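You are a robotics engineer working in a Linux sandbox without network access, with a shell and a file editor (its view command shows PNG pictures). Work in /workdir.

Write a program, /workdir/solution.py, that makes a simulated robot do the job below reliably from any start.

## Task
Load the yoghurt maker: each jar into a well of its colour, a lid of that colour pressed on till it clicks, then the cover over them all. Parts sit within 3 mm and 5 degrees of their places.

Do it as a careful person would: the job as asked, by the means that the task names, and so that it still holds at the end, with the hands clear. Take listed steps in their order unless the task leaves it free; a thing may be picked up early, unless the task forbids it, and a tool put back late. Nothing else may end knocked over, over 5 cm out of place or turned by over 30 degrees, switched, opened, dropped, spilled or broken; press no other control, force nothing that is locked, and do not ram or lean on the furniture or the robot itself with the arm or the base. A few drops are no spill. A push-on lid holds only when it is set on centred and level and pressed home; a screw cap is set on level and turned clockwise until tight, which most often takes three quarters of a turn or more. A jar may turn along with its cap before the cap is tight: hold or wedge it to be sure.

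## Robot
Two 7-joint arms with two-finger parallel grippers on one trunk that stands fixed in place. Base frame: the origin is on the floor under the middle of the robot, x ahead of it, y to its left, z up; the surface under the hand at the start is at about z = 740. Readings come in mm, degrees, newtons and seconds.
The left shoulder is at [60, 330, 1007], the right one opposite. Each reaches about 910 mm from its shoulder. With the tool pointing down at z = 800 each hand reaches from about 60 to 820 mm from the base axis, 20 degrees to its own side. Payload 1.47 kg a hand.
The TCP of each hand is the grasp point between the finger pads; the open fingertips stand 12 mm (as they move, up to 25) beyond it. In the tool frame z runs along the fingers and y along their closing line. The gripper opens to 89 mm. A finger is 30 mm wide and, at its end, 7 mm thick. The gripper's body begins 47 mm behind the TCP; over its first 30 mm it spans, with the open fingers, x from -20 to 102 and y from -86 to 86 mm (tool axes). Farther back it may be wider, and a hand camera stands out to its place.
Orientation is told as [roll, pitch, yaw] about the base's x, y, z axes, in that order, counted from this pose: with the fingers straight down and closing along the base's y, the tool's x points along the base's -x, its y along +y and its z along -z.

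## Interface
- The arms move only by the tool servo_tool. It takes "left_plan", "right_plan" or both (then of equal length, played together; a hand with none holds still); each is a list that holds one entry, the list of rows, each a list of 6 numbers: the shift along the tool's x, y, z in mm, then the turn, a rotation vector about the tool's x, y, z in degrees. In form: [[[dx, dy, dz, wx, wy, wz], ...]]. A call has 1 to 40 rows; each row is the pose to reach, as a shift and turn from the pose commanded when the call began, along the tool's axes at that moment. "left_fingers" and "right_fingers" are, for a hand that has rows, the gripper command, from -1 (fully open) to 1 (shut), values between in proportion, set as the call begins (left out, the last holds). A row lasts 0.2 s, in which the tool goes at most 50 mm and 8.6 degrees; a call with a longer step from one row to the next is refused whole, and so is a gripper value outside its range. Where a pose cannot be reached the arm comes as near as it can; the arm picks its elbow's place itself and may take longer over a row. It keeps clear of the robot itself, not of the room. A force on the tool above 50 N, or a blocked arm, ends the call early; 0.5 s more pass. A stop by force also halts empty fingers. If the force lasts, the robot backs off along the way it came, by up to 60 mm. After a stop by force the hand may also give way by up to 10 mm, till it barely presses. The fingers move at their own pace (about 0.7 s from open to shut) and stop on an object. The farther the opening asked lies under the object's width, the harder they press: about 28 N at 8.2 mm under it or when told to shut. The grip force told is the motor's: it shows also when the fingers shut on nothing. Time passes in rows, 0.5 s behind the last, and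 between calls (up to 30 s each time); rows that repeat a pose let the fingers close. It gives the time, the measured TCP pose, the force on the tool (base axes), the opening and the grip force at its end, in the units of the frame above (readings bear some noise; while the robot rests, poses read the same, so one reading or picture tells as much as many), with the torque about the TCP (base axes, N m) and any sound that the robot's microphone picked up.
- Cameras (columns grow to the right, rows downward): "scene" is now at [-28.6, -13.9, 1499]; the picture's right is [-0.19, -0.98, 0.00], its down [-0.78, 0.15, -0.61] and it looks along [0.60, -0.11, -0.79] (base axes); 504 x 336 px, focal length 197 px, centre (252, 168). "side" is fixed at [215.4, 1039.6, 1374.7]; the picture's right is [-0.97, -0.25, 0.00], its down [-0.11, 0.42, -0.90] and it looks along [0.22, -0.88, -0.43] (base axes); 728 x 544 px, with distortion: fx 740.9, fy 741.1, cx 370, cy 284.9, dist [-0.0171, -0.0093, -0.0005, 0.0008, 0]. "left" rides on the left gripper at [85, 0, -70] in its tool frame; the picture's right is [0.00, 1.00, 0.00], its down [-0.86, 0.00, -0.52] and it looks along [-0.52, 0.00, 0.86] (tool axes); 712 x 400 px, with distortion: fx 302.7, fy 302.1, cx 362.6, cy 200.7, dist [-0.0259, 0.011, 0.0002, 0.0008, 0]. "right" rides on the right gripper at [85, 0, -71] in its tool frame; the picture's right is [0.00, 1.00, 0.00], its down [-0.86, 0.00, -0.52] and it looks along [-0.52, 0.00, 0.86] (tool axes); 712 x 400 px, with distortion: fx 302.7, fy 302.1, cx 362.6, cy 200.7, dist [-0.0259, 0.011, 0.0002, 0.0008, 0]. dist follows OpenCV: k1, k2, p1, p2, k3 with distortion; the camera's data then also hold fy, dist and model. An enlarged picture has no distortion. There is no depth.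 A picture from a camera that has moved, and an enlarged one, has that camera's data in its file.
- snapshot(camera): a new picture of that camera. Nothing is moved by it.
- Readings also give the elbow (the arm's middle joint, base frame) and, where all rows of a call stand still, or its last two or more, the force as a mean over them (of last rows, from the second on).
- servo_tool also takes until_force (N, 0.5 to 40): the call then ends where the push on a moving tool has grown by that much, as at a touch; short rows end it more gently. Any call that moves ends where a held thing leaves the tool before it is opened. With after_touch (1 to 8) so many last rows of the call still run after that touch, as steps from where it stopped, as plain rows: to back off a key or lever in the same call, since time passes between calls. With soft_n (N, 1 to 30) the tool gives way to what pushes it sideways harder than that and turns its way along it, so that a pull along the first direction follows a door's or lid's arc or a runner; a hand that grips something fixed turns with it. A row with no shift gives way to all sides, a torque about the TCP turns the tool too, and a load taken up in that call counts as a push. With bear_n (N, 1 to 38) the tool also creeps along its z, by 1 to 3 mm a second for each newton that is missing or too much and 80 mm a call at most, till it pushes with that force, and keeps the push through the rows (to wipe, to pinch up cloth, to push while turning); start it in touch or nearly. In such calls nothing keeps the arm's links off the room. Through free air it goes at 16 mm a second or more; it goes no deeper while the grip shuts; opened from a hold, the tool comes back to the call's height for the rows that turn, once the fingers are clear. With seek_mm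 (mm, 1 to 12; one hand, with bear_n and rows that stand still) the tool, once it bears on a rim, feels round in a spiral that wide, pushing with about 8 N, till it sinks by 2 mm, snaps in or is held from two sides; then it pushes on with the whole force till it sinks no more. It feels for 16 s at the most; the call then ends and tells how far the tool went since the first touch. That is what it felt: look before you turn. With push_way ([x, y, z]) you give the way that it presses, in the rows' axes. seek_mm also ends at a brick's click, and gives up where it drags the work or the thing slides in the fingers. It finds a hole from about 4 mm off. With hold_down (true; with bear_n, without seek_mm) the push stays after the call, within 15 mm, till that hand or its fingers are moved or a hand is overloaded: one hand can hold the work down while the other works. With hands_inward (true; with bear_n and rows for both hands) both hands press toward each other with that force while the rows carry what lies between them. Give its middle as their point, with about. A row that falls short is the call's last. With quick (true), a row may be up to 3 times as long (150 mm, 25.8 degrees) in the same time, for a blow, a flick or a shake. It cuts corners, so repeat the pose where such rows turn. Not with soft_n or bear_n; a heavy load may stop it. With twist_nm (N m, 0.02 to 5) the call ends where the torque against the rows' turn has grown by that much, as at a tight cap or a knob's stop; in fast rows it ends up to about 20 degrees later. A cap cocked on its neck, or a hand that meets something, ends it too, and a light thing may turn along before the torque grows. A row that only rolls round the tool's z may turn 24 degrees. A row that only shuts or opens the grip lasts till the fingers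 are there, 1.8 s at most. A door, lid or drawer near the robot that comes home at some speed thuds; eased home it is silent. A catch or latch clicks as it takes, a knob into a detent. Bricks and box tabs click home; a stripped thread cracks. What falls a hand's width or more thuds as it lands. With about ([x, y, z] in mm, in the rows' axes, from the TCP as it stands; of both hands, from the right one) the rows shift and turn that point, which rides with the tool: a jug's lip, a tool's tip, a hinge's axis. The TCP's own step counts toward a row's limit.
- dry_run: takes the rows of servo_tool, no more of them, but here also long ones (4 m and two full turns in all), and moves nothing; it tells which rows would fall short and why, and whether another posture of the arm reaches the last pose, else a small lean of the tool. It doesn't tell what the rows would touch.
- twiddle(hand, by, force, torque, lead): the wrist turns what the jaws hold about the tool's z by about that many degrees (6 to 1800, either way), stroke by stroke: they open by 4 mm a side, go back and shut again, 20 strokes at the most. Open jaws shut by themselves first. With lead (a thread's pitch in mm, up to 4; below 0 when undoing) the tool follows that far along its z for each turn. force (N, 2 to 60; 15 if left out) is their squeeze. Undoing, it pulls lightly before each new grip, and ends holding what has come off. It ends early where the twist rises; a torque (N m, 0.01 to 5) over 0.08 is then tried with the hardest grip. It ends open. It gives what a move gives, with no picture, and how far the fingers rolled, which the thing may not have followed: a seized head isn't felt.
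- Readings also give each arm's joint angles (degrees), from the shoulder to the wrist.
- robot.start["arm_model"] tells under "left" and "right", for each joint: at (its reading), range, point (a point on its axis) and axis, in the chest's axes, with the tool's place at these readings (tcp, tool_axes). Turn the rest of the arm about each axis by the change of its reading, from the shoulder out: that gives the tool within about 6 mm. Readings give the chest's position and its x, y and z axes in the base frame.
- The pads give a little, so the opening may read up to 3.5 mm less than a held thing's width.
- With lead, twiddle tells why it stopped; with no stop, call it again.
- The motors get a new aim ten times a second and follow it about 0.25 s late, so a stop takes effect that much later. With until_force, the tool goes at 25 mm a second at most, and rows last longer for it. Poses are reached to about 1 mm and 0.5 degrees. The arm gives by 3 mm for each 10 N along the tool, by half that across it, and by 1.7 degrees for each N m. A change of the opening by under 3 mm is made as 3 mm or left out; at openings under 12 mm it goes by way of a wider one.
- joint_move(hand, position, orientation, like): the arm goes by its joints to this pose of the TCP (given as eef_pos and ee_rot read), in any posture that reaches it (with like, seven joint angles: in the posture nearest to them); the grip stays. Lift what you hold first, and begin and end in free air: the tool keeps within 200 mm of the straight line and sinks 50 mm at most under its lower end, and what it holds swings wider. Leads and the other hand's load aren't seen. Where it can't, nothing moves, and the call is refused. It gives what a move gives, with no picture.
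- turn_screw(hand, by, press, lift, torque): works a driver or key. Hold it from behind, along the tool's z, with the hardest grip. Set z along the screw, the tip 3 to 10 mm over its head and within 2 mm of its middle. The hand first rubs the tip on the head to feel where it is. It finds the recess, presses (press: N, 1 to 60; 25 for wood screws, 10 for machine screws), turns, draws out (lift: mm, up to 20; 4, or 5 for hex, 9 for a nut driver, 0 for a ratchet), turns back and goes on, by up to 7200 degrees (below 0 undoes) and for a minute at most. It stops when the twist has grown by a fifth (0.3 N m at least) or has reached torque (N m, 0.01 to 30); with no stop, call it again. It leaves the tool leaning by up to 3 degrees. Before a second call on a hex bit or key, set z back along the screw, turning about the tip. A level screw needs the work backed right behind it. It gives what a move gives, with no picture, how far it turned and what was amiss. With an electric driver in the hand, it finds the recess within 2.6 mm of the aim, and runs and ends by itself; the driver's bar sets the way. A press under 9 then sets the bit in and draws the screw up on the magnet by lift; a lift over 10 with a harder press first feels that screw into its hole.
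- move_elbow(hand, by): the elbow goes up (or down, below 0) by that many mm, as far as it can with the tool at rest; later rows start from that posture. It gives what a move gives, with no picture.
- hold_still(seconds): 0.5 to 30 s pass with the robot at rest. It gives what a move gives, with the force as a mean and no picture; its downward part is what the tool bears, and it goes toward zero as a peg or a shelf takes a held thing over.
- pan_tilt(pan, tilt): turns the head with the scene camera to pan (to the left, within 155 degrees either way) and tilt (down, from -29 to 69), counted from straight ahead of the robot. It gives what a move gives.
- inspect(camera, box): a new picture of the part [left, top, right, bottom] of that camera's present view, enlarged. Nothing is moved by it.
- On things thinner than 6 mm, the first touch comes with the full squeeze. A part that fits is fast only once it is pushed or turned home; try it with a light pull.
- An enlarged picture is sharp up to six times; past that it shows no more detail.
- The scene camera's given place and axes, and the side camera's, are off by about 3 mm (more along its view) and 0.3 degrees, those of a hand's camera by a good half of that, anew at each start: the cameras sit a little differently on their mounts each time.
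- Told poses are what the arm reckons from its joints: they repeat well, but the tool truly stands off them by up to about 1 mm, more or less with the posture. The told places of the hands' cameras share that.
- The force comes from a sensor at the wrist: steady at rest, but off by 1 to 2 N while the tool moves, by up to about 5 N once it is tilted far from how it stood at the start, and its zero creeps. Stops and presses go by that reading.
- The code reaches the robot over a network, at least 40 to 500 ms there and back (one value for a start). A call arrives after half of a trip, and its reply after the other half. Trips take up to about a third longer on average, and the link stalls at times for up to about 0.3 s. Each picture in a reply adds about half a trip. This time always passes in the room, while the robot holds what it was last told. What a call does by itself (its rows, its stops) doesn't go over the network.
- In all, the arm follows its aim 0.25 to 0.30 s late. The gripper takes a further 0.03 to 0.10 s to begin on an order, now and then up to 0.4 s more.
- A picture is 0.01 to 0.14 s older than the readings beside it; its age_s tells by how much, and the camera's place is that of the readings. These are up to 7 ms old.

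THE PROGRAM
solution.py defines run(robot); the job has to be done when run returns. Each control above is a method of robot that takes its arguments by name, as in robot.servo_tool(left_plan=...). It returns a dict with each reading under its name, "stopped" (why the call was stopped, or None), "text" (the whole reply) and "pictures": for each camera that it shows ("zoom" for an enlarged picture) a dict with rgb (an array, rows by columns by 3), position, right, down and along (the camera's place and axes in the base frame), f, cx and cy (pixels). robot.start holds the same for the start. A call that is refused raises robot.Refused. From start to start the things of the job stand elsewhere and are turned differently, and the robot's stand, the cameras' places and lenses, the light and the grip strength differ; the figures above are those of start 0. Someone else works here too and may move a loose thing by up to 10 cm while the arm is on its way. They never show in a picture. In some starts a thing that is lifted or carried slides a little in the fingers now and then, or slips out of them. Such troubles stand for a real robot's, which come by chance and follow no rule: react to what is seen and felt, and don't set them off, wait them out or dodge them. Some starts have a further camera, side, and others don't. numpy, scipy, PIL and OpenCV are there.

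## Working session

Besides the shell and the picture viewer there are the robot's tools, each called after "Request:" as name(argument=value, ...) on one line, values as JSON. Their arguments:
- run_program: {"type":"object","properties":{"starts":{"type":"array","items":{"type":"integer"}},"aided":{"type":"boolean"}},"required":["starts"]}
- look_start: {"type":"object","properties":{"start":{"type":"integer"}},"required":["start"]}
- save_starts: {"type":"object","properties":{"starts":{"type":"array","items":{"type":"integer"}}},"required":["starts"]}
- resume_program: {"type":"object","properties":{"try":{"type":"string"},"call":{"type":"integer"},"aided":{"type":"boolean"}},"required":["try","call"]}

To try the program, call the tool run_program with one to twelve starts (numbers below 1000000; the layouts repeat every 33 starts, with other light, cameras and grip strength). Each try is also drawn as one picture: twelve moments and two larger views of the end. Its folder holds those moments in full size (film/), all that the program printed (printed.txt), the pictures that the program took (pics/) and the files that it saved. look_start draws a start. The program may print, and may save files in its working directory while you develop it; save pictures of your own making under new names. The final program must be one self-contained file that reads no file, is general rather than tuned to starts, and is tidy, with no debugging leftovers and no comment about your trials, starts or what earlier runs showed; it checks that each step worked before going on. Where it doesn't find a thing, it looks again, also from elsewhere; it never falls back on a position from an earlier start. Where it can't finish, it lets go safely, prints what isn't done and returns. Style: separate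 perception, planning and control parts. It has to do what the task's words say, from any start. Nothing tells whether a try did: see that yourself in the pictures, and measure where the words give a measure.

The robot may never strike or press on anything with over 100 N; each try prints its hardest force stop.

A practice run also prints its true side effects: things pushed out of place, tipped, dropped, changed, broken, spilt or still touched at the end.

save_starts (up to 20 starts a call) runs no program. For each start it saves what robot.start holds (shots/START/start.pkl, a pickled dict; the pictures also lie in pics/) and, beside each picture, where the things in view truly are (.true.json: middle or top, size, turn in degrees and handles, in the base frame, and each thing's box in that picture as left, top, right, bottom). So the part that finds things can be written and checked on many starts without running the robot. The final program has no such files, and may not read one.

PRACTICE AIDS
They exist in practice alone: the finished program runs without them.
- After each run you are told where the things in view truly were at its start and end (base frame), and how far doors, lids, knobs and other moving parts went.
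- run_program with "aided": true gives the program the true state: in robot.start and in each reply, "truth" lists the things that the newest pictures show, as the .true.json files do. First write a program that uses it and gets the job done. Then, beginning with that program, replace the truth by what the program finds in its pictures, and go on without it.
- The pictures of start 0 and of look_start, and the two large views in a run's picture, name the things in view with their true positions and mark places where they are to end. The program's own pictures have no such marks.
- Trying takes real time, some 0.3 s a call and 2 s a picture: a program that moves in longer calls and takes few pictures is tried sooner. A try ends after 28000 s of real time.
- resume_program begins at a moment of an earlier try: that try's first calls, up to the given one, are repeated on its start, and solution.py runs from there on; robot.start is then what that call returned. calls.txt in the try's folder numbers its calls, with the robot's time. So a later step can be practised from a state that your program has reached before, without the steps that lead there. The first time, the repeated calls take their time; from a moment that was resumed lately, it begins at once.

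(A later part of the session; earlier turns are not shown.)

View /workdir/dev/t.jpg

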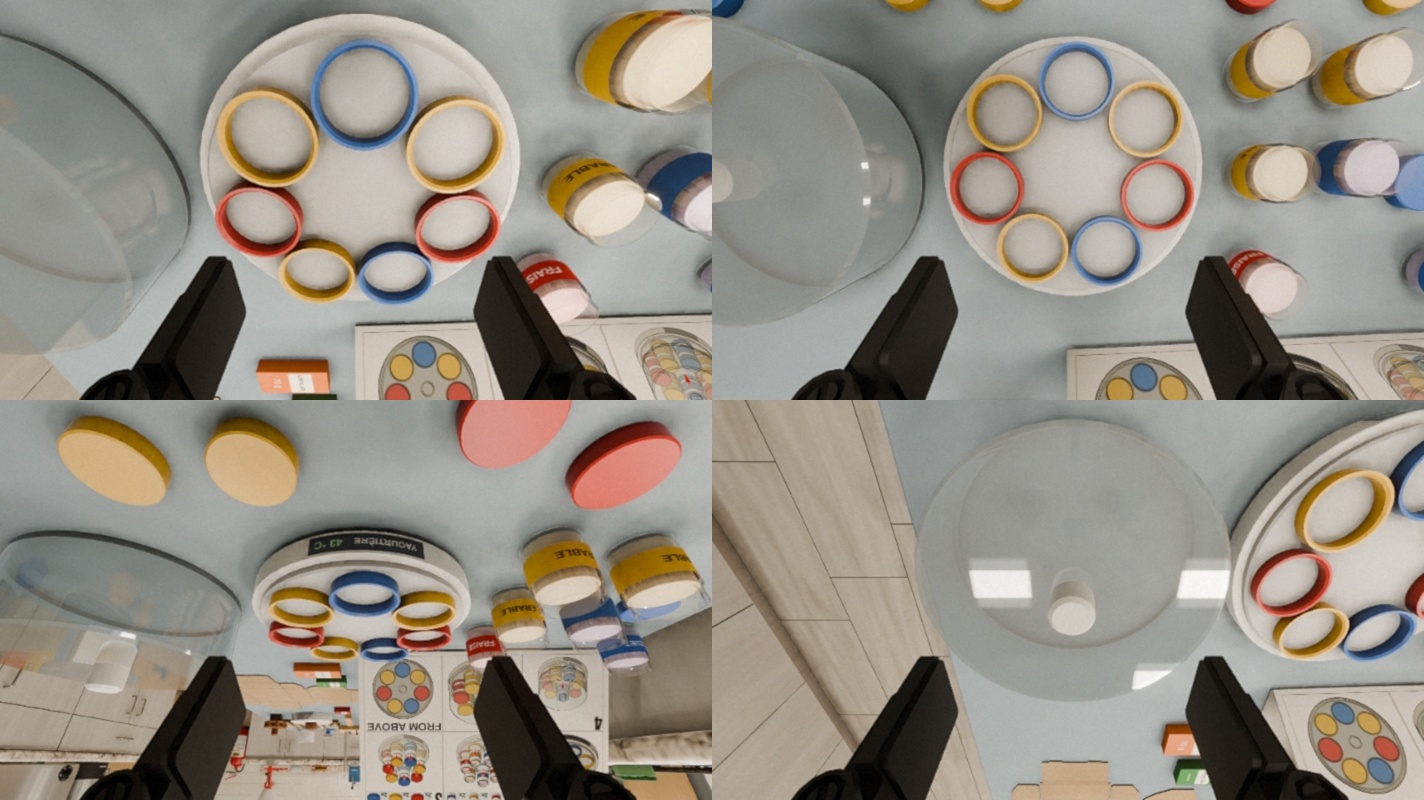

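View /workdir/runs/004_start0/pics/005_zoom.png

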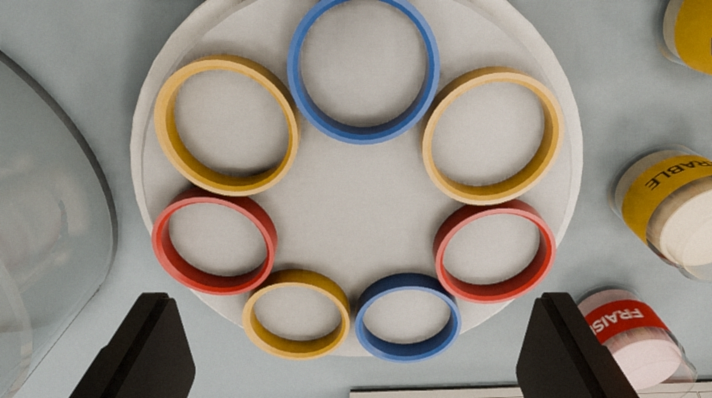

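```bash
cd /workdir; cat > dev/base.py <<'E'
import numpy as np, pickle, json
from scipy.spatial.transform import Rotation as Rot
R0=np.diag([-1.,1,-1])
def rot(rpy): return Rot.from_euler('xyz',rpy,degrees=True).as_matrix()@R0
def ori(head,tilt):
    """camera side toward heading (deg); fingers lean toward heading by tilt"""
    return Rot.from_euler('z',head+180,degrees=True).as_matrix()@Rot.from_euler('y',tilt,degrees=True).as_matrix()@R0
class Dev:
    def __init__(s,robot):
        s.robot=robot; s.r=robot.start; s.truth=robot.start.get('truth')
    def pose(s,h): return np.array(s.r[h+'_eef_pos']),rot(s.r[h+'_ee_rot'])
    def show(s,h,tag=''):
        r=s.r
        extra=[l for l in r['text'].split('\n') if not l.startswith(('left_','right_','chest','time_s','head')) and 'joints allow' not in l]
        print(tag,h,r['time_s'],r[h+'_eef_pos'],r[h+'_ee_rot'],'F',r[h+'_force'],'M',r[h+'_moment'],'o',r[h+'_opening'],r[h+'_grip_force'],'q',r[h+'_joint angles'],r['stopped'],extra)
    def move(s,h,p,R=None,f=None,step=40,hold=0,tag='',**kw):
        p0,Ra=s.pose(h); Rb=Ra if R is None else R
        d=Ra.T@(np.array(p,float)-p0); w=Rot.from_matrix(Ra.T@Rb).as_rotvec(degrees=True)
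        n=min(40-hold,int(max(np.linalg.norm(d)/step,np.linalg.norm(w)/7))+1)
        rows=[list(np.r_[d,w]*(i+1)/n) for i in range(n)]
        rows+=rows[-1:]*hold
        kw[h+'_plan']=[rows]
        if f is not None: kw[h+'_fingers']=f
        s.r=s.robot.servo_tool(**kw); s.show(h,tag); return s.r
    def grip(s,h,f):
        s.r=s.robot.servo_tool(**{h+'_plan':[[[0]*6]*5],h+'_fingers':f}); s.show(h,'grip')
    def snap(s,c,box=None):
        r=s.robot.snapshot(camera=c) if box is None else s.robot.inspect(camera=c,box=box)
        if r.get('truth'): s.truth=r['truth']
        return r
    def tell(s,near,d=60):
        for t in s.truth:
            if np.linalg.norm(np.array(t['centre'][:2])-near[:2])<d: print('   T',t['name'],t['centre'],t['size'],'tilt',t['tilt'],t['foot_top_z'],{k:v for k,v in t.items() if k not in('name','centre','size','tilt','foot_top_z','yaw','box')})
E
cat dev/base.py - > solution.py <<'E'
def run(robot):
    D=Dev(robot)
    # turn both hands so that the cameras are on the far side
    D.move('left',[420,330,1060],ori(-90,0))
    D.move('left',[420,330,1060],ori(0,0))
    D.move('right',[400,-300,1060],ori(90,0))
    D.move('right',[400,-300,1060],ori(0,0))
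    D.move('right',[560,-200,1080],ori(0,31)); D.snap('right')
    D.move('right',[560,-152,880],ori(0,31)); D.snap('right')
    D.move('right',[480,-350,1000],ori(0,0))
    D.move('left',[560,120,1050],ori(0,31)); D.snap('left')
    D.move('left',[429,230,900],ori(0,0)); D.snap('left')
    D.move('left',[429,230,830],ori(0,0)); D.snap('left')
    D.move('left',[429,230,792],ori(0,0),step=10); D.snap('left')
    D.grip('left',1); D.snap('left')
    D.move('left',[429,230,900],ori(0,0),hold=3); D.snap('left')
    D.move('left',[429,60,1000],ori(0,0),hold=3)
    # the right camera looks at the left hand and the jar
    D.move('right',[440,-170,960],ori(45,30))
    D.move('right',[429,-130,920],ori(90,70)); D.snap('right')
    D.snap('side',[250,0,500,190])
    D.move('left',[429,60,1000],ori(-90,0),hold=3); D.snap('right')
    D.snap('side',[250,0,500,190])
    D.move('left',[429,230,900],ori(0,0),hold=3)
    D.move('left',[429,230,785],ori(0,0),until_force=5,step=5)
    D.grip('left',-1)
    D.move('left',[429,230,900],ori(0,0))
    D.move('left',[403,147,860],ori(0,0)); D.snap('left')
    D.move('left',[403,147,790],ori(0,0),f=-0.6); D.snap('left')
    D.move('left',[403,147,757],ori(0,0),step=5,until_force=5); D.snap('left')
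    D.grip('left',1); D.snap('left')
    D.move('left',[403,147,900],ori(0,0),hold=3); D.snap('left')
    D.move('left',[429,60,1020],ori(0,0),hold=3); D.snap('right')
    D.move('left',[429,20,1020],ori(-90,50),hold=3); D.snap('right')
E
```

```text
(no output)
```

Request:
run_program(starts=[0])

```text
start 0: the program ran to its end; ended at 69 s after 47 calls; force stops 0; side effects: yogurt lid is still touched; picture: runs/005_start0/film.png
truly, at the start (base frame, mm): yoghurt maker middle [580.0, -152.0, 765.0], turned -92.0 degrees; blueberry yoghurt jar middle [576.0, 103.0, 772.0], turned -176.0 degrees; maple yoghurt jar middle [581.0, 24.0, 772.0], turned -68.0 degrees; strawberry yoghurt jar middle [429.0, 230.0, 772.0], turned 46.0 degrees; maple yoghurt jar middle [486.0, 18.0, 772.0], turned -95.0 degrees; blueberry yoghurt jar middle [682.0, 220.0, 772.0], turned -104.0 degrees; strawberry yoghurt jar middle [683.0, 25.0, 772.0], turned -53.0 degrees; maple yoghurt jar middle [492.0, 103.0, 772.0], turned -107.0 degrees; yoghurt maker cover middle [584.0, -417.0, 796.0], turned -85.0 degrees; blue jar lid middle [591.0, 191.0, 747.0], turned -133.0 degrees; yellow jar lid middle [400.0, -309.0, 747.0], turned 141.0 degrees; red jar lid middle [369.0, -70.0, 747.0], turned -16.0 degrees; yellow jar lid middle [403.0, 147.0, 747.0], turned -177.0 degrees; blue jar lid middle [407.0, -490.0, 747.0], turned 114.0 degrees; red jar lid middle [402.0, 16.0, 747.0], turned 5.0 degrees; yellow jar lid middle [401.0, -221.0, 747.0], turned 171.0 degrees
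truly, at the end (base frame, mm): yoghurt maker middle [580.0, -152.0, 765.0], turned -92.0 degrees; blueberry yoghurt jar middle [576.0, 103.0, 772.0], turned -176.0 degrees; maple yoghurt jar middle [581.0, 24.0, 772.0], turned -68.0 degrees; strawberry yoghurt jar middle [430.0, 230.0, 772.0], turned 47.0 degrees; maple yoghurt jar middle [486.0, 18.0, 772.0], turned -95.0 degrees; blueberry yoghurt jar middle [682.0, 220.0, 772.0], turned -104.0 degrees; strawberry yoghurt jar middle [683.0, 25.0, 772.0], turned -53.0 degrees; maple yoghurt jar middle [492.0, 103.0, 772.0], turned -107.0 degrees; yoghurt maker cover middle [584.0, -417.0, 796.0], turned -85.0 degrees; blue jar lid middle [591.0, 191.0, 747.0], turned -133.0 degrees; yellow jar lid middle [400.0, -309.0, 747.0], turned 141.0 degrees; red jar lid middle [369.0, -70.0, 747.0], turned -16.0 degrees; yellow jar lid middle [429.0, 10.0, 1011.0], turned 95.0 degrees; blue jar lid middle [407.0, -490.0, 747.0], turned 114.0 degrees; red jar lid middle [402.0, 16.0, 747.0], turned 5.0 degrees; yellow jar lid middle [401.0, -221.0, 747.0], turned 171.0 degrees
0.1, 89.9] F [0.0, 0.0, -1.5] M [-0.01, -0.01, 0.0] o 52.0 27.4 q [16.6, -3.7, 19.0, 115.4, 1.4, 68.0, -55.1] None []
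 left 44.7 [429.1, 230.0, 900.7] [-0.1, -0.2, -180.0] F [-0.2, 0.1, -1.5] M [-0.01, -0.02, 0.0] o 52.0 27.4 q [1.8, -11.8, 13.1, 140.7, 3.3, 51.0, 12.6] None []
 left 50.3 [429.4, 230.3, 791.4] [0.0, 0.3, -180.0] F [-0.4, 0.5, 1.1] M [-0.01, -0.02, 0.01] o 52.0 28.0 q [1.5, 3.1, 13.4, 147.2, -1.7, 29.5, 16.4] stopped in row 24 (left hand): the force on the tool changed by as much as was asked; the commanded pose now lies on the row's line, as far along as the tool got ["stopped in row 24 (left hand): the force on the tool changed by as much as was asked; the commanded pose now lies on the row's line, as far along as the tool got"]
grip left 52.3 [429.4, 230.3, 791.4] [0.0, 0.3, -180.0] F [0.0, 0.0, 0.3] M [0.0, -0.01, 0.0] o 88.8 0.0 q [1.5, 3.1, 13.4, 147.2, -1.7, 29.5, 16.4] None []
 left 53.5 [429.5, 229.9, 900.0] [-0.1, 0.1, -180.0] F [-0.2, 0.4, 0.6] M [-0.07, -0.02, 0.0] o 88.8 0.0 q [2.0, -11.9, 13.0, 141.0, 3.3, 50.5, 12.6] None []
 left 54.7 [402.0, 146.6, 860.0] [-0.2, -0.2, -180.0] F [0.1, 0.4, 0.0] M [-0.07, 0.01, -0.01] o 88.8 0.0 q [7.3, -6.3, 20.9, 142.6, 3.1, 43.5, 25.9] None []
 left 55.8 [403.6, 147.2, 790.4] [0.3, -0.2, 179.9] F [-0.2, -0.1, -0.3] M [0.01, -0.03, 0.0] o 70.8 0.0 q [6.9, 4.7, 20.7, 145.6, -2.7, 30.1, 29.7] None []
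 left 58.3 [403.1, 147.5, 758.2] [-0.1, 0.0, 179.9] F [-0.2, 0.5, 1.3] M [-0.01, 0.0, -0.01] o 70.8 0.0 q [8.2, 10.6, 18.7, 145.8, -8.5, 24.4, 34.2] stopped in row 7 (left hand): the force on the tool changed by as much as was asked; the commanded pose now lies on the row's line, as far along as the tool got ["stopped in row 7 (left hand): the force on the tool changed by as much as was asked; the commanded pose now lies on the row's line, as far along as the tool got"]
grip left 60.3 [404.2, 146.2, 761.8] [0.0, 0.1, -179.9] F [-1.6, 0.0, 10.1] M [0.1, 0.21, -0.02] o 56.0 27.1 q [8.1, 10.2, 18.9, 145.7, -8.0, 24.9, 34.0] None []
 left 62.5 [401.4, 147.8, 896.0] [0.0, 0.2, -179.8] F [-0.2, 0.3, 0.0] M [-0.04, -0.04, 0.0] o 56.0 26.4 q [7.5, -11.1, 20.3, 140.6, 4.9, 49.8, 24.5] None []
 left 64.6 [429.4, 59.4, 1020.2] [-0.1, -0.2, 179.9] F [0.2, 0.2, 0.0] M [-0.03, 0.03, 0.0] o 56.0 26.5 q [10.4, -4.1, 25.0, 112.3, 1.8, 71.7, 34.6] None []
 left 69.0 [429.1, 20.9, 1020.3] [-0.1, 50.0, 90.0] F [0.1, 0.2, 0.4] M [0.05, 0.05, -0.02] o 56.0 26.5 q [31.0, -12.2, -6.4, 133.7, 60.0, 51.8, -102.2] None []
```

```bash
cd /workdir/runs/005_start0; cut -c1-230 printed.txt | head -22; ls pics | grep png | tr '\n' ' '; cat > /workdir/dev/mont.py <<'E'
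import cv2, numpy as np, sys
out,cols=sys.argv[1],int(sys.argv[2]); fs=sys.argv[3:]
ims=[]
for f in fs:
    im=cv2.imread(f); h,w=im.shape[:2]; s=min(712/w,400/h); 
    if s!=1: im=cv2.resize(im,None,fx=s,fy=s,interpolation=cv2.INTER_AREA)
    c=np.zeros((400,712,3),np.uint8); c[:im.shape[0],:im.shape[1]]=im[:400,:712]
    cv2.putText(c,f.split('/')[-1][:-4],(5,18),0,0.6,(0,160,0),2); ims.append(c)
while len(ims)%cols: ims.append(ims[0]*0)
cv2.imwrite(out,np.vstack([np.hstack(ims[i:i+cols]) for i in range(0,len(ims),cols)]),[cv2.IMWRITE_JPEG_QUALITY,92])
E
cd pics; python3 /workdir/dev/mont.py /workdir/dev/t.jpg 2 $(ls *.png | grep -v ^000 | head -8);  python3 /workdir/dev/mont.py /workdir/dev/t2.jpg 2 $(ls *.png | grep -v ^000 | tail -n +9)
```

```text
 left 3.2 [419.9, 329.8, 1059.5] [0.2, 0.2, 90.0] F [0.3, 0.0, -0.4] M [-0.01, 0.04, -0.01] o 88.8 0.2 q [17.9, -24.0, -14.6, 124.2, -5.8, 79.3, -84.3] None []
 left 6.4 [420.2, 330.1, 1059.8] [-0.1, 0.1, -180.0] F [0.1, -0.1, 0.2] M [0.02, 0.02, 0.0] o 88.8 0.0 q [2.1, -23.2, -1.7, 124.4, -0.7, 78.8, 0.7] None []
 right 9.6 [399.3, -299.9, 1059.9] [0.0, 0.1, -90.1] F [0.0, 0.2, 0.1] M [-0.02, -0.01, 0.0] o 88.8 0.1 q [31.2, -29.1, -20.3, 127.1, -9.8, 80.7, -75.0] None []
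 right 12.8 [400.5, -300.1, 1060.4] [-0.1, 0.1, -179.9] F [-0.1, 0.0, 0.0] M [0.0, -0.01, -0.01] o 88.8 0.1 q [13.8, -27.0, -7.0, 127.1, -3.1, 79.7, 8.0] None []
 right 14.7 [560.1, -199.2, 1079.3] [0.1, 30.9, -180.0] F [0.3, -0.9, 0.4] M [0.12, 0.06, 0.07] o 88.8 0.1 q [13.7, -13.7, 3.4, 124.4, -12.5, 40.2, 24.6] None []
 right 16.6 [559.6, -153.1, 879.6] [0.1, 31.0, -180.0] F [0.4, -0.8, 0.3] M [0.1, 0.08, 0.08] o 88.8 0.1 q [11.1, 6.5, 6.9, 134.8, -48.3, 13.3, 62.6] None []
 right 18.9 [480.3, -349.7, 999.9] [-0.2, 0.2, -179.7] F [0.0, 0.0, -0.2] M [-0.01, 0.01, -0.01] o 88.8 0.0 q [0.6, -10.6, -3.1, 122.8, -0.4, 67.6, -2.7] None []
 left 20.9 [560.1, 120.2, 1050.8] [-0.1, 31.1, -179.8] F [-0.5, 0.8, 0.3] M [-0.11, -0.05, -0.06] o 88.8 0.1 q [5.2, -7.3, 20.5, 121.5, -17.6, 38.4, 37.7] None []
 left 22.8 [429.4, 230.4, 899.9] [0.3, 0.2, 180.0] F [0.5, 0.5, 0.2] M [-0.07, 0.06, 0.0] o 88.8 0.0 q [5.5, -11.8, 9.3, 141.2, 2.8, 50.2, 12.8] None []
 left 23.9 [429.2, 230.6, 830.5] [-0.3, -0.2, 180.0] F [0.2, -0.1, -0.1] M [0.02, 0.02, 0.01] o 88.8 0.0 q [5.2, -2.9, 10.0, 145.4, 0.4, 37.8, 14.9] None []
 left 25.4 [428.4, 229.7, 791.3] [-0.3, -0.2, -180.0] F [0.2, 0.0, 0.0] M [0.0, 0.02, 0.0] o 88.8 0.0 q [5.2, 3.2, 9.9, 146.9, -1.6, 30.2, 16.5] None []
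grip left 27.5 [428.3, 229.5, 791.5] [0.1, -0.2, 180.0] F [-0.2, -0.3, 0.1] M [0.02, -0.03, -0.01] o 52.0 28.0 q [5.1, 3.2, 10.0, 146.9, -0.9, 30.1, 15.8] None []
 left 29.4 [428.5, 230.3, 900.0] [0.1, 0.1, -180.0] F [0.0, 0.0, -1.9] M [-0.01, 0.0, 0.0] o 52.0 27.4 q [5.3, -11.9, 9.6, 141.2, 2.7, 50.5, 13.0] None []
 left 31.7 [428.1, 59.2, 999.5] [-0.1, 0.3, 180.0] F [0.1, 0.1, -1.7] M [-0.02, 0.02, 0.0] o 52.0 28.0 q [13.7, -3.9, 22.1, 115.7, 1.4, 67.8, 35.2] None []
 right 33.9 [441.1, -170.6, 959.6] [0.0, 29.9, -135.2] F [0.8, -1.2, 0.3] M [0.14, 0.12, 0.1] o 88.8 0.0 q [24.7, -26.6, -5.1, 153.9, 22.4, 27.0, -43.0] None []
 right 36.7 [428.7, -129.2, 920.2] [-0.1, 70.0, -90.1] F [1.5, -1.6, 0.1] M [0.07, 0.08, 0.2] o 88.8 0.0 q [94.0, -25.3, -91.8, 144.6, 61.8, 52.9, -135.8] None []
 left 40.7 [429.3, 60.0, 999.8] [0.0, 0.1, 89.9] F [0.0, 0.0, -1.5] M [-0.01, -0.01, 0.0] o 52.0 27.4 q [16.6, -3.7, 19.0, 115.4, 1.4, 68.0, -55.1] None []
 left 44.7 [429.1, 230.0, 900.7] [-0.1, -0.2, -180.0] F [-0.2, 0.1, -1.5] M [-0.01, -0.02, 0.0] o 52.0 27.4 q [1.8, -11.8, 13.1, 140.7, 3.3, 51.0, 12.6] None []
 left 50.3 [429.4, 230.3, 791.4] [0.0, 0.3, -180.0] F [-0.4, 0.5, 1.1] M [-0.01, -0.02, 0.01] o 52.0 28.0 q [1.5, 3.1, 13.4, 147.2, -1.7, 29.5, 16.4] stopped in row 24 (left hand): the force on the tool changed by as much as was a
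grip left 52.3 [429.4, 230.3, 791.4] [0.0, 0.3, -180.0] F [0.0, 0.0, 0.3] M [0.0, -0.01, 0.0] o 88.8 0.0 q [1.5, 3.1, 13.4, 147.2, -1.7, 29.5, 16.4] None []
 left 53.5 [429.5, 229.9, 900.0] [-0.1, 0.1, -180.0] F [-0.2, 0.4, 0.6] M [-0.07, -0.02, 0.0] o 88.8 0.0 q [2.0, -11.9, 13.0, 141.0, 3.3, 50.5, 12.6] None []
 left 54.7 [402.0, 146.6, 860.0] [-0.2, -0.2, -180.0] F [0.1, 0.4, 0.0] M [-0.07, 0.01, -0.01] o 88.8 0.0 q [7.3, -6.3, 20.9, 142.6, 3.1, 43.5, 25.9] None []
000_left.png 000_right.png 000_scene.png 000_side.png 008_right.png 010_right.png 014_left.png 016_left.png 019_left.png 021_left.png 023_left.png 026_left.png 031_right.png 032_zoom.png 034_right.png 035_zoom.png 043_left.png 046_left.png 048_left.png 050_left.png 053_left.png 055_right.png 058_right.png 
```

View /workdir/dev/t.jpg

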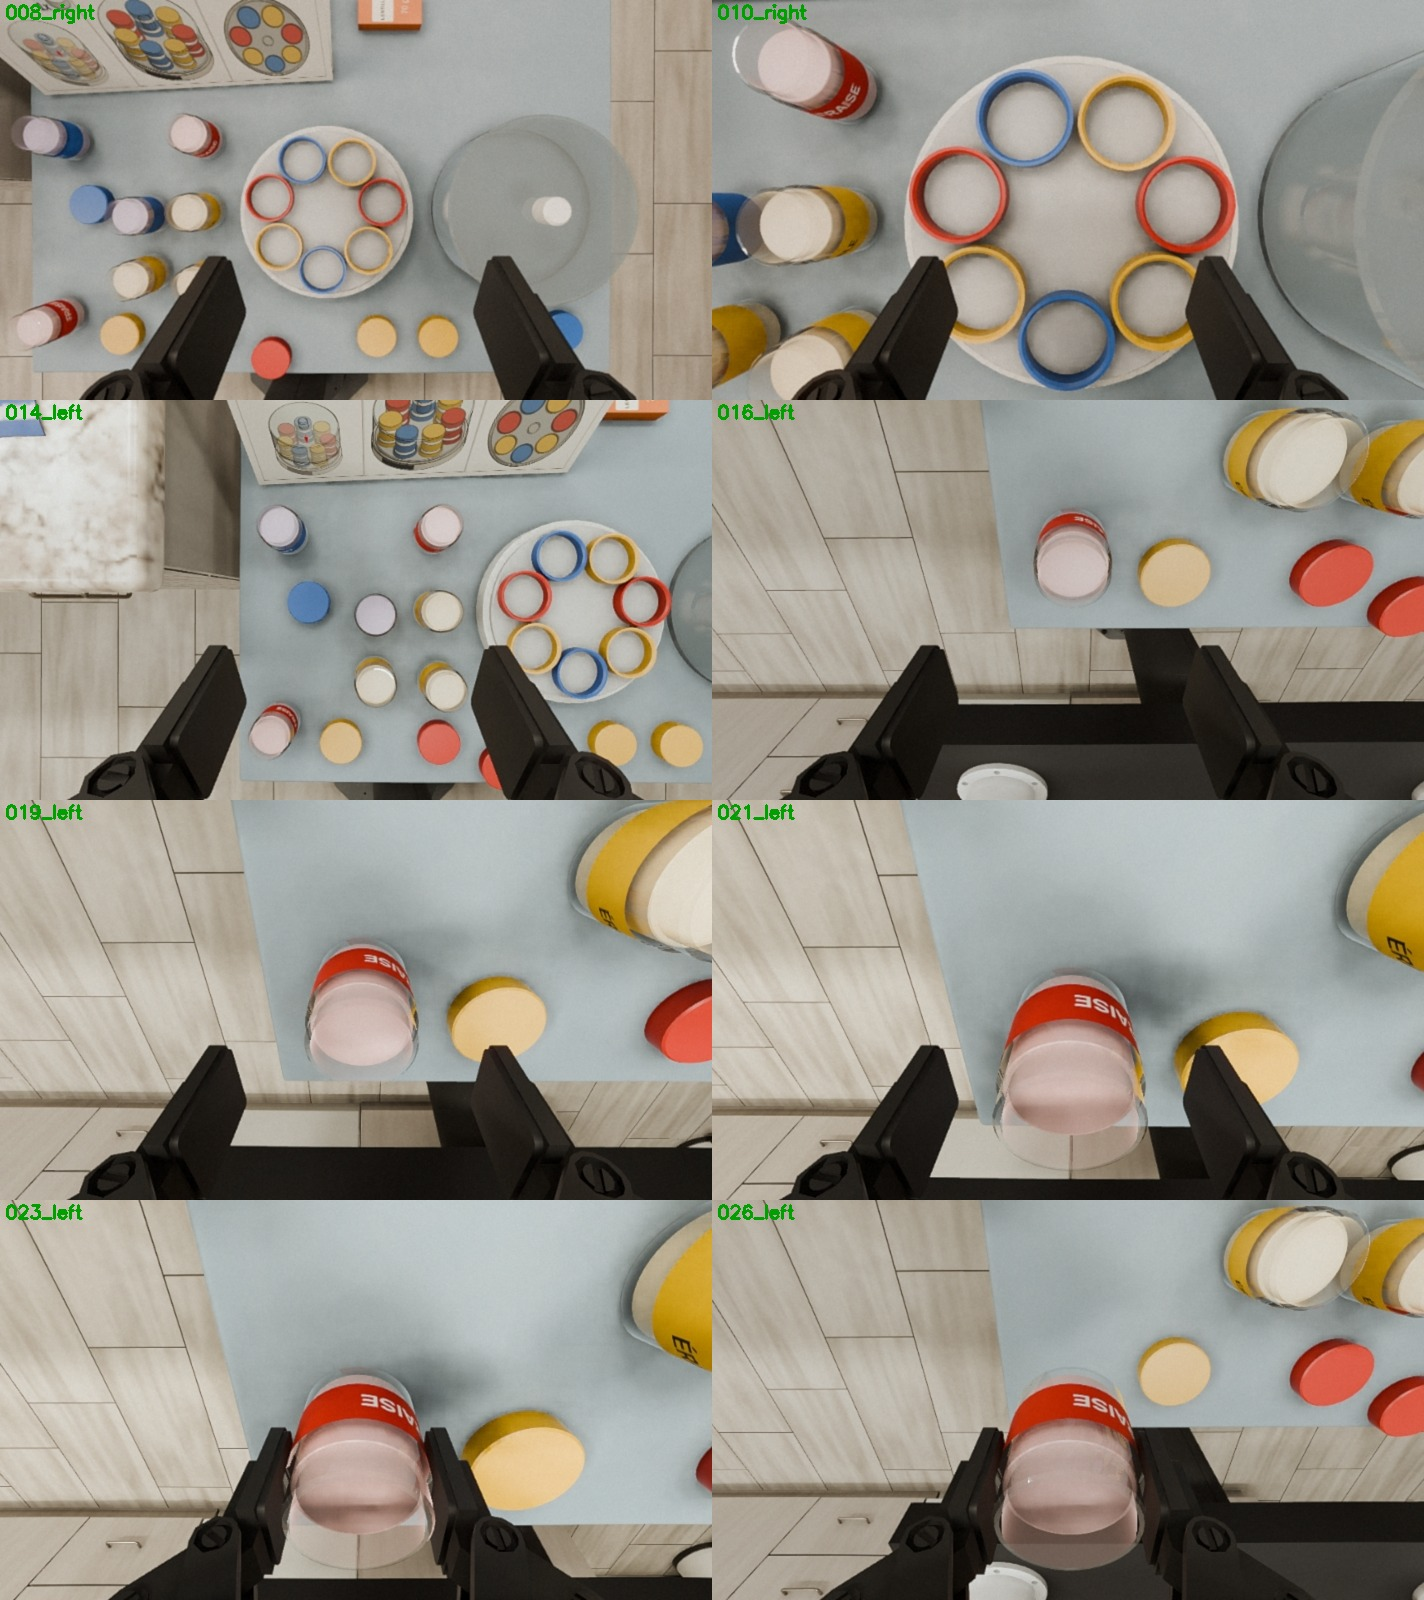

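View /workdir/dev/t2.jpg

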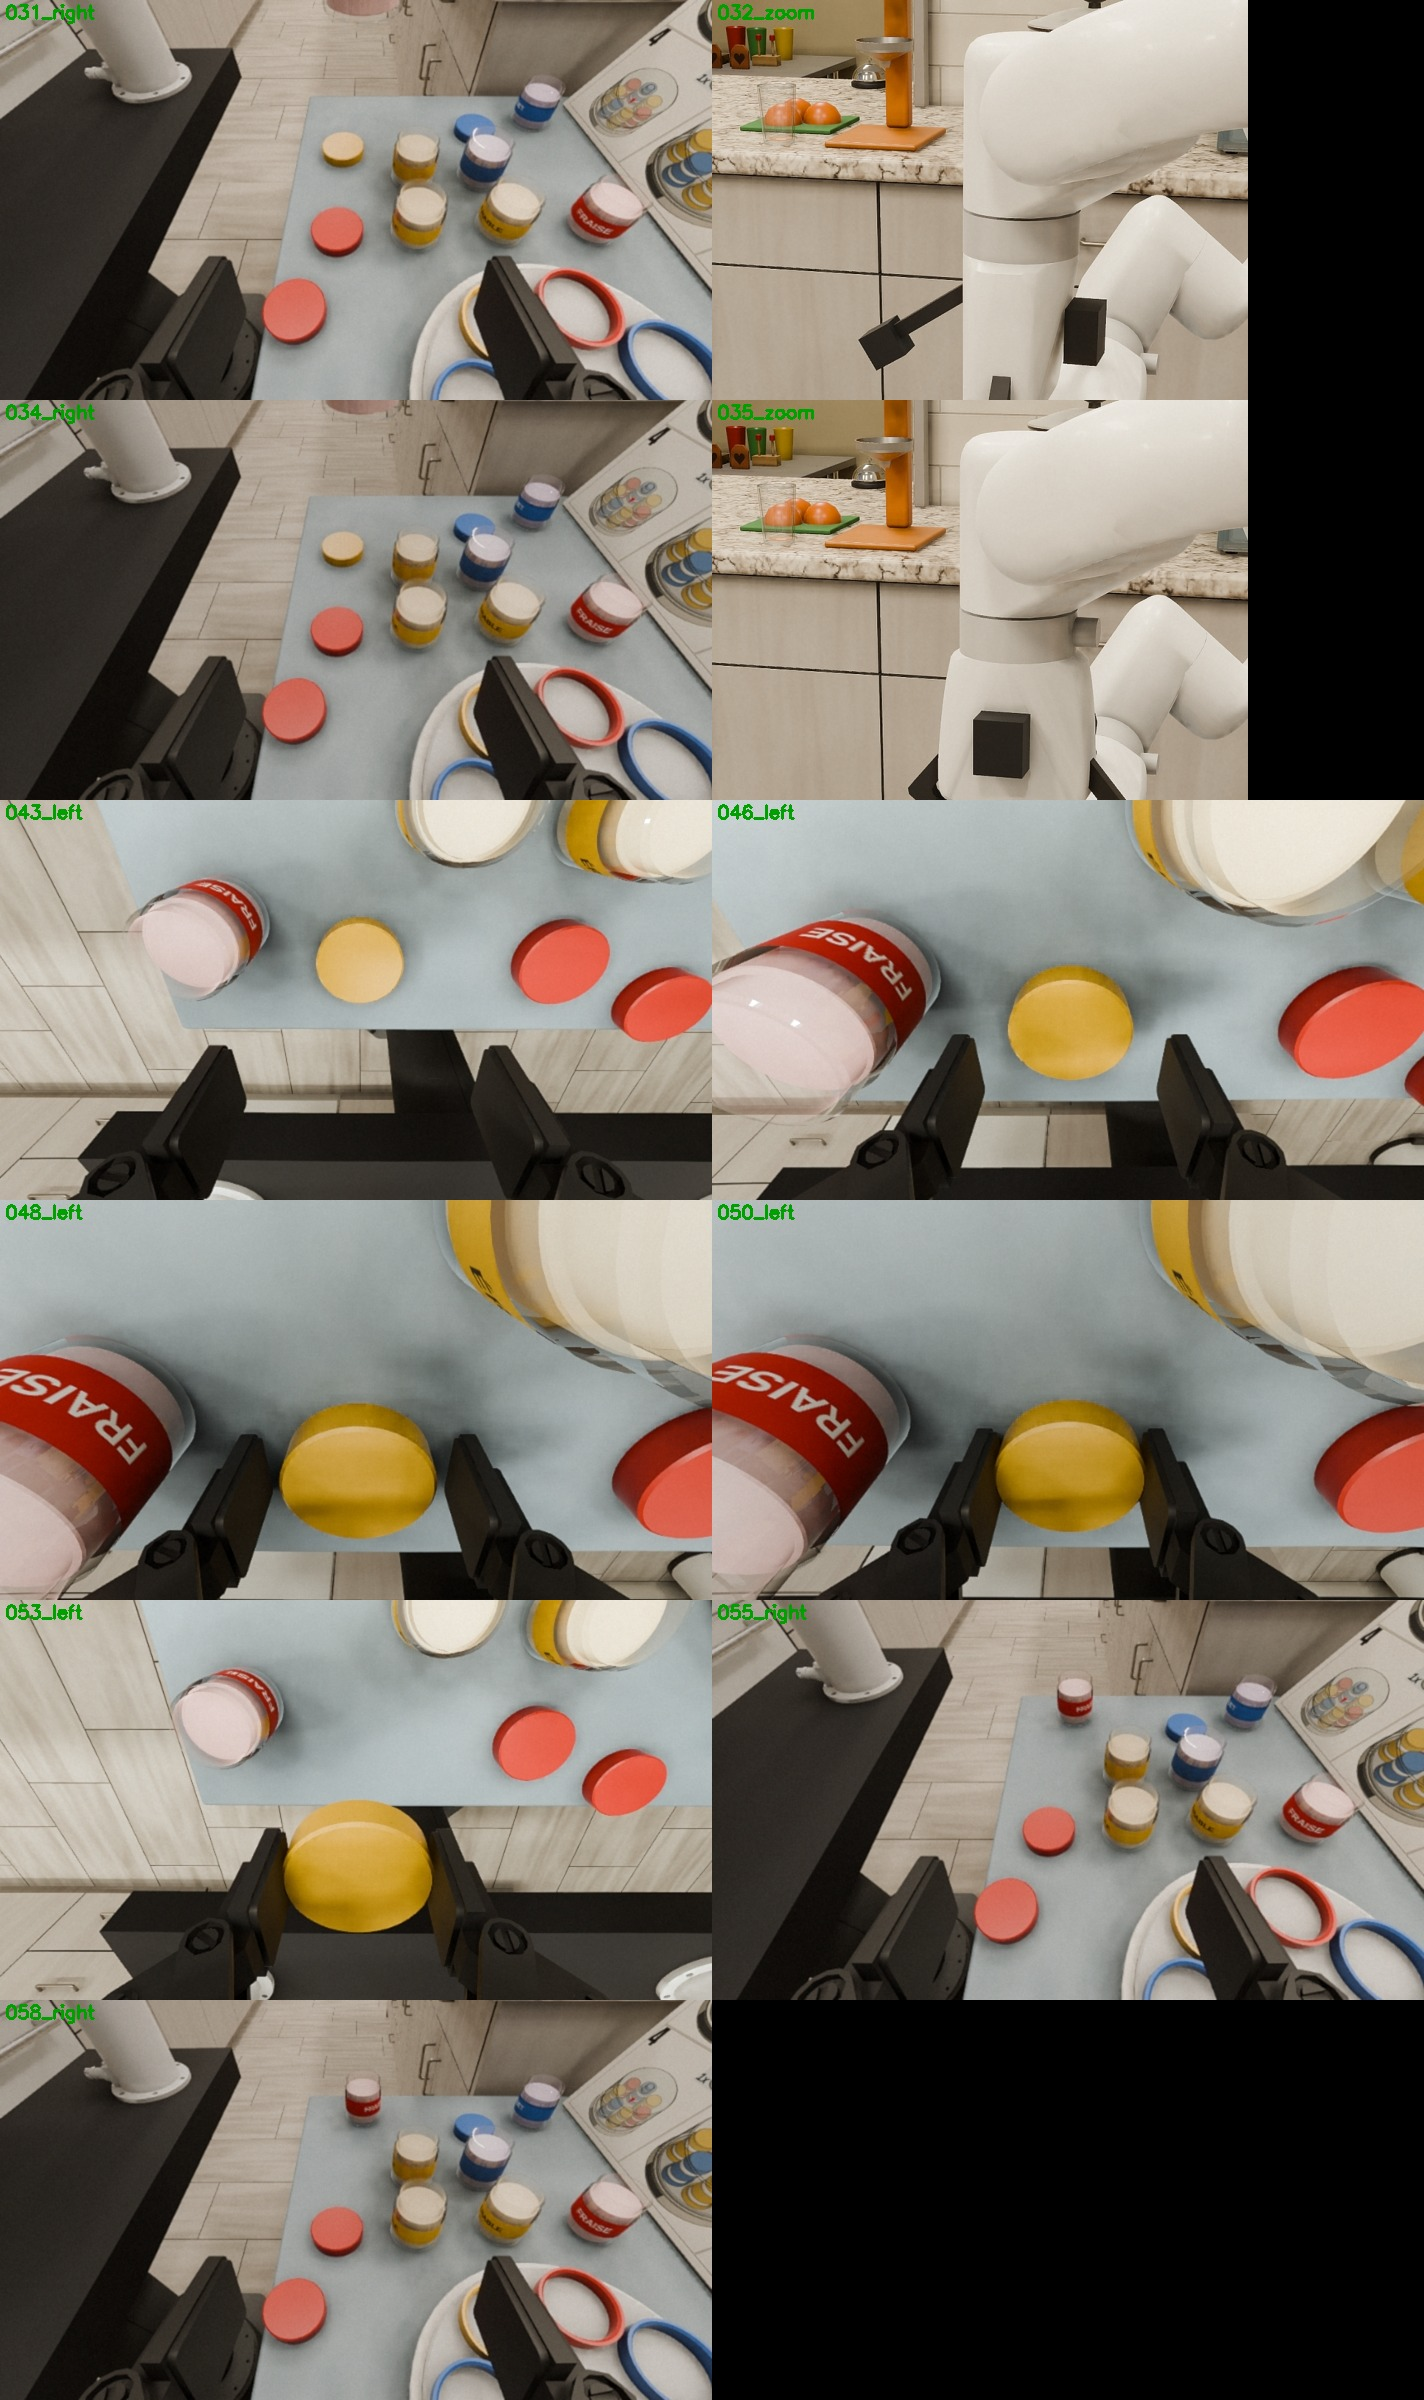

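```bash
cd /workdir; cat > dev/cam.py <<'E'
import numpy as np, cv2, json
from scipy.optimize import least_squares
from scipy.ndimage import map_coordinates, gaussian_filter
class Cam:
    def __init__(s,path):
        d=json.load(open(path+'.json')); s.d=d
        s.rgb=cv2.imread(path+'.png')[:,:,::-1].astype(np.float32)
        s.p=np.array(d['position']); s.R=np.array([d['right'],d['down'],d['along']])
        s.f=d['f']; s.fy=d.get('fy',s.f); s.cx=d['cx']; s.cy=d['cy']; s.k=d.get('dist',[0]*5)
    def proj(s,P):
        c=(np.asarray(P,float)-s.p)@s.R.T; x=c[...,0]/c[...,2]; y=c[...,1]/c[...,2]
        k1,k2,p1,p2,k3=s.k; r=x*x+y*y; g=1+r*(k1+r*(k2+r*k3))
        return np.stack([s.f*(x*g+2*p1*x*y+p2*(r+2*x*x))+s.cx-.5, s.fy*(y*g+p1*(r+2*y*y)+2*p2*x*y)+s.cy-.5],-1)
    def samp(s,P):
        uv=s.proj(P); return np.stack([map_coordinates(s.rgb[:,:,i],[uv[...,1],uv[...,0]],order=1) for i in range(3)],-1)
def circ(c,r,n=90):
    a=np.linspace(0,2*np.pi,n); return np.asarray(c,float)+np.stack([r*np.cos(a),r*np.sin(a),0*a],1)
def over(cam,curves,box,sc=4):
    l,t,r,b=box; im=cv2.resize(cam.rgb[t:b,l:r,::-1].astype(np.uint8),None,fx=sc,fy=sc,interpolation=cv2.INTER_CUBIC)
    for P in curves:
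        for u in (cam.proj(P)+.5-[l,t])*sc-.5: cv2.circle(im,(int(round(u[0])),int(round(u[1]))),1,(0,255,0),-1)
    return im
E
cat > dev/g1.py <<'E'
from cam import *
# polar profiles of rings
for path in ('../runs/005_start0/pics/010_right','../runs/004_start0/pics/004_right','../runs/004_start0/pics/008_right'):
    c=Cam(path)
    X,Y=np.meshgrid(np.arange(460,700,.25),np.arange(-272,-32,.25),indexing='ij')
    im=c.samp(np.stack([X,Y,0*X+790],-1))
    sat=(im.max(2)-im.min(2))/(im.max(2)+1)
    cs=[]
    for k in range(7):
        a=np.radians(178+k*360/7); p=np.array([580+75*np.cos(a),-152+75*np.sin(a),790.])
        # inner edge on the side nearest the camera, outer edge on the far side are the top face's silhouettes
        pts=[]
        for it in range(3):
            v=p[:2]-c.p[:2]; a0=np.arctan2(v[1],v[0]); o=[];i=[]
            for t in np.linspace(-1.2,1.2,25):
                for lst,ang,rr,sg in ((o,a0+t,np.arange(28,35,.05),-1),(i,a0+np.pi+t,np.arange(24,30,.05),1)):
                    d=np.array([np.cos(ang),np.sin(ang),0]); v=c.samp(p+rr[:,None]*d); s=v.max(1)-v.min(1)
                    g=np.gradient(gaussian_filter(s,6,mode='nearest'))*sg; j=g.argmax()
                    if g[j]>.5: lst.append(p+rr[j]*d)
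            o=np.array(o);i=np.array(i)
            f=lambda x:np.r_[np.linalg.norm(o[:,:2]-x[:2],axis=1)-x[2],np.linalg.norm(i[:,:2]-x[:2],axis=1)-x[3]]
            r=least_squares(f,[*p[:2],31,27],loss='cauchy',f_scale=.2); p[:2]=r.x[:2]
        cs.append(r.x)
    cs=np.array(cs); m=cs[:,:2].mean(0); print(m,np.linalg.norm(cs[:,:2]-m,axis=1).round(2),np.median(cs[:,2:],0), (np.degrees(np.arctan2(*(cs[:,:2]-m).T[::-1]))-np.arange(7)*360/7).round(1)%360)
c=Cam('../runs/004_start0/pics/010_right')
M=np.array([580,-152,0.])
cur=[circ(M+[0,0,z],r,200) for z,r in ((740,118),(768,118),(778,110))]+[circ(M+[-75,2.6,z],31.5,40) for z in (778,790)]
a=over(c,cur,(240,115,490,275),4)
c=Cam('../runs/005_start0/pics/023_left'); J=np.array([429,230,0.])
b=over(c,[circ(J+[0,0,z],r,50) for z,r in ((740,26),(756,26),(780,26),(804,26),(792,23))],(250,160,470,380),3)
c=Cam('../runs/005_start0/pics/048_left'); J=np.array([403,147,0.])
d=over(c,[circ(J+[0,0,z],r,50) for z,r in ((740,28),(755,28))],(250,160,470,380),3)
a=cv2.copyMakeBorder(a,0,0,0,320,0)
cv2.imwrite('t.jpg',np.vstack([a,np.hstack([b,d])]),[cv2.IMWRITE_JPEG_QUALITY,92])
E
cd dev; python3 g1.py
```

```text
[ 579.92034345 -151.45500154] [75.9  76.03 76.09 75.83 76.03 76.14 75.76] [31.90402379 27.33990519] [177.6 177.6 177.6 177.7 177.6 177.7 177.6]
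[ 582.24954855 -154.16737241] [75.93 75.87 75.96 75.26 75.7  75.62 75.92] [31.95088433 27.16650044] [177.5 177.9 177.8 177.4 177.6 177.7 177.1]
[ 582.04938851 -154.07178751] [75.72 75.86 75.78 75.65 75.77 75.75 75.9 ] [31.41488096 27.06334286] [177.7 177.6 177.7 177.6 177.6 177.7 177.5]
```

View /workdir/dev/t.jpg

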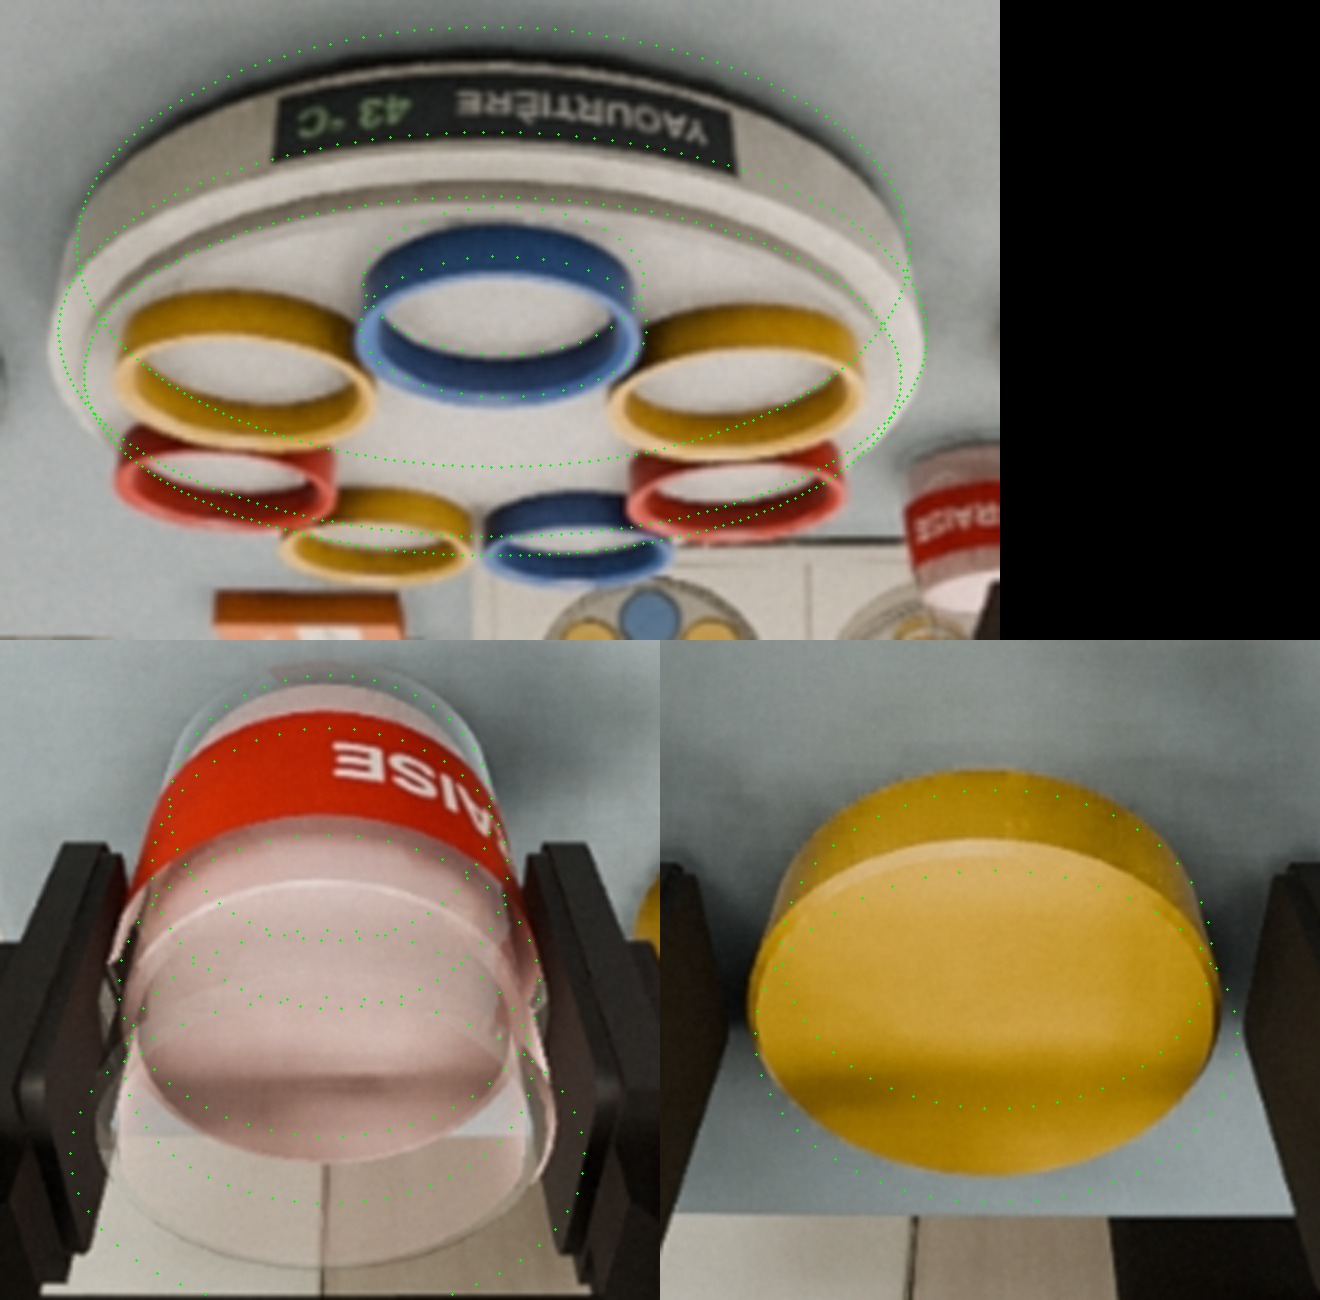

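```bash
cd /workdir/dev; cat > g2.py <<'E'
from cam import *
from base import rot
import pickle
rows=[];crops=[]
for n in range(33):
    s=pickle.load(open(f'../shots/{n}/start.pkl','rb'))
    for h in ('left','right'):
        p=s['pictures'][h]; R=rot(s[h+'_ee_rot']); t=R.T@(p['position']-s[h+'_eef_pos']); al=R.T@p['along']; ri=R.T@p['right']
        rows.append(np.r_[t,np.degrees(np.arctan2(-al[0],al[2])),np.degrees(al[1]),np.degrees(ri[0]),p['f'],p['cx'],p['cy'],s[h+'_opening']])
        if n in (0,3,8) and h=='right':
            im=p['rgb'][235:400,130:290].astype(float); im=(255*(im/255)**.5).astype(np.uint8)
            crops.append(cv2.resize(im[:,:,::-1],None,fx=3.5,fy=3.5,interpolation=cv2.INTER_CUBIC))
rows=np.array(rows); np.set_printoptions(precision=2,suppress=True,linewidth=150)
print(rows[:8]); print(rows.mean(0),rows.std(0))
cv2.imwrite('t.jpg',np.hstack(crops))
E
python3 g2.py
```

```text
[[ 85.8   -0.48 -69.8   31.19  -0.04   0.03 302.7  362.6  200.7   88.8 ]
 [ 84.4   -0.2  -72.    31.17  -0.01   0.01 302.7  362.6  200.7   88.8 ]
 [ 84.52  -0.28 -69.55  31.08   0.04  -0.1  302.7  362.6  200.7   88.8 ]
 [ 85.2    1.   -72.5   31.08   0.09  -0.07 302.7  362.6  200.7   88.8 ]
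 [ 84.4    0.18 -70.1   31.23  -0.01   0.03 302.7  362.6  200.7   88.8 ]
 [ 85.37   0.3  -71.75  31.21   0.03   0.01 302.7  362.6  200.7   88.8 ]
 [ 84.7    0.3  -70.    31.09  -0.07  -0.09 302.7  362.6  200.7   88.9 ]
 [ 85.5    0.07 -72.2   31.07  -0.06  -0.05 302.7  362.6  200.7   88.9 ]]
[ 85.06   0.01 -71.03  31.15   0.01   0.01 302.7  362.6  200.7   88.82] [0.54 0.51 1.28 0.06 0.05 0.05 0.   0.   0.   0.08]
```

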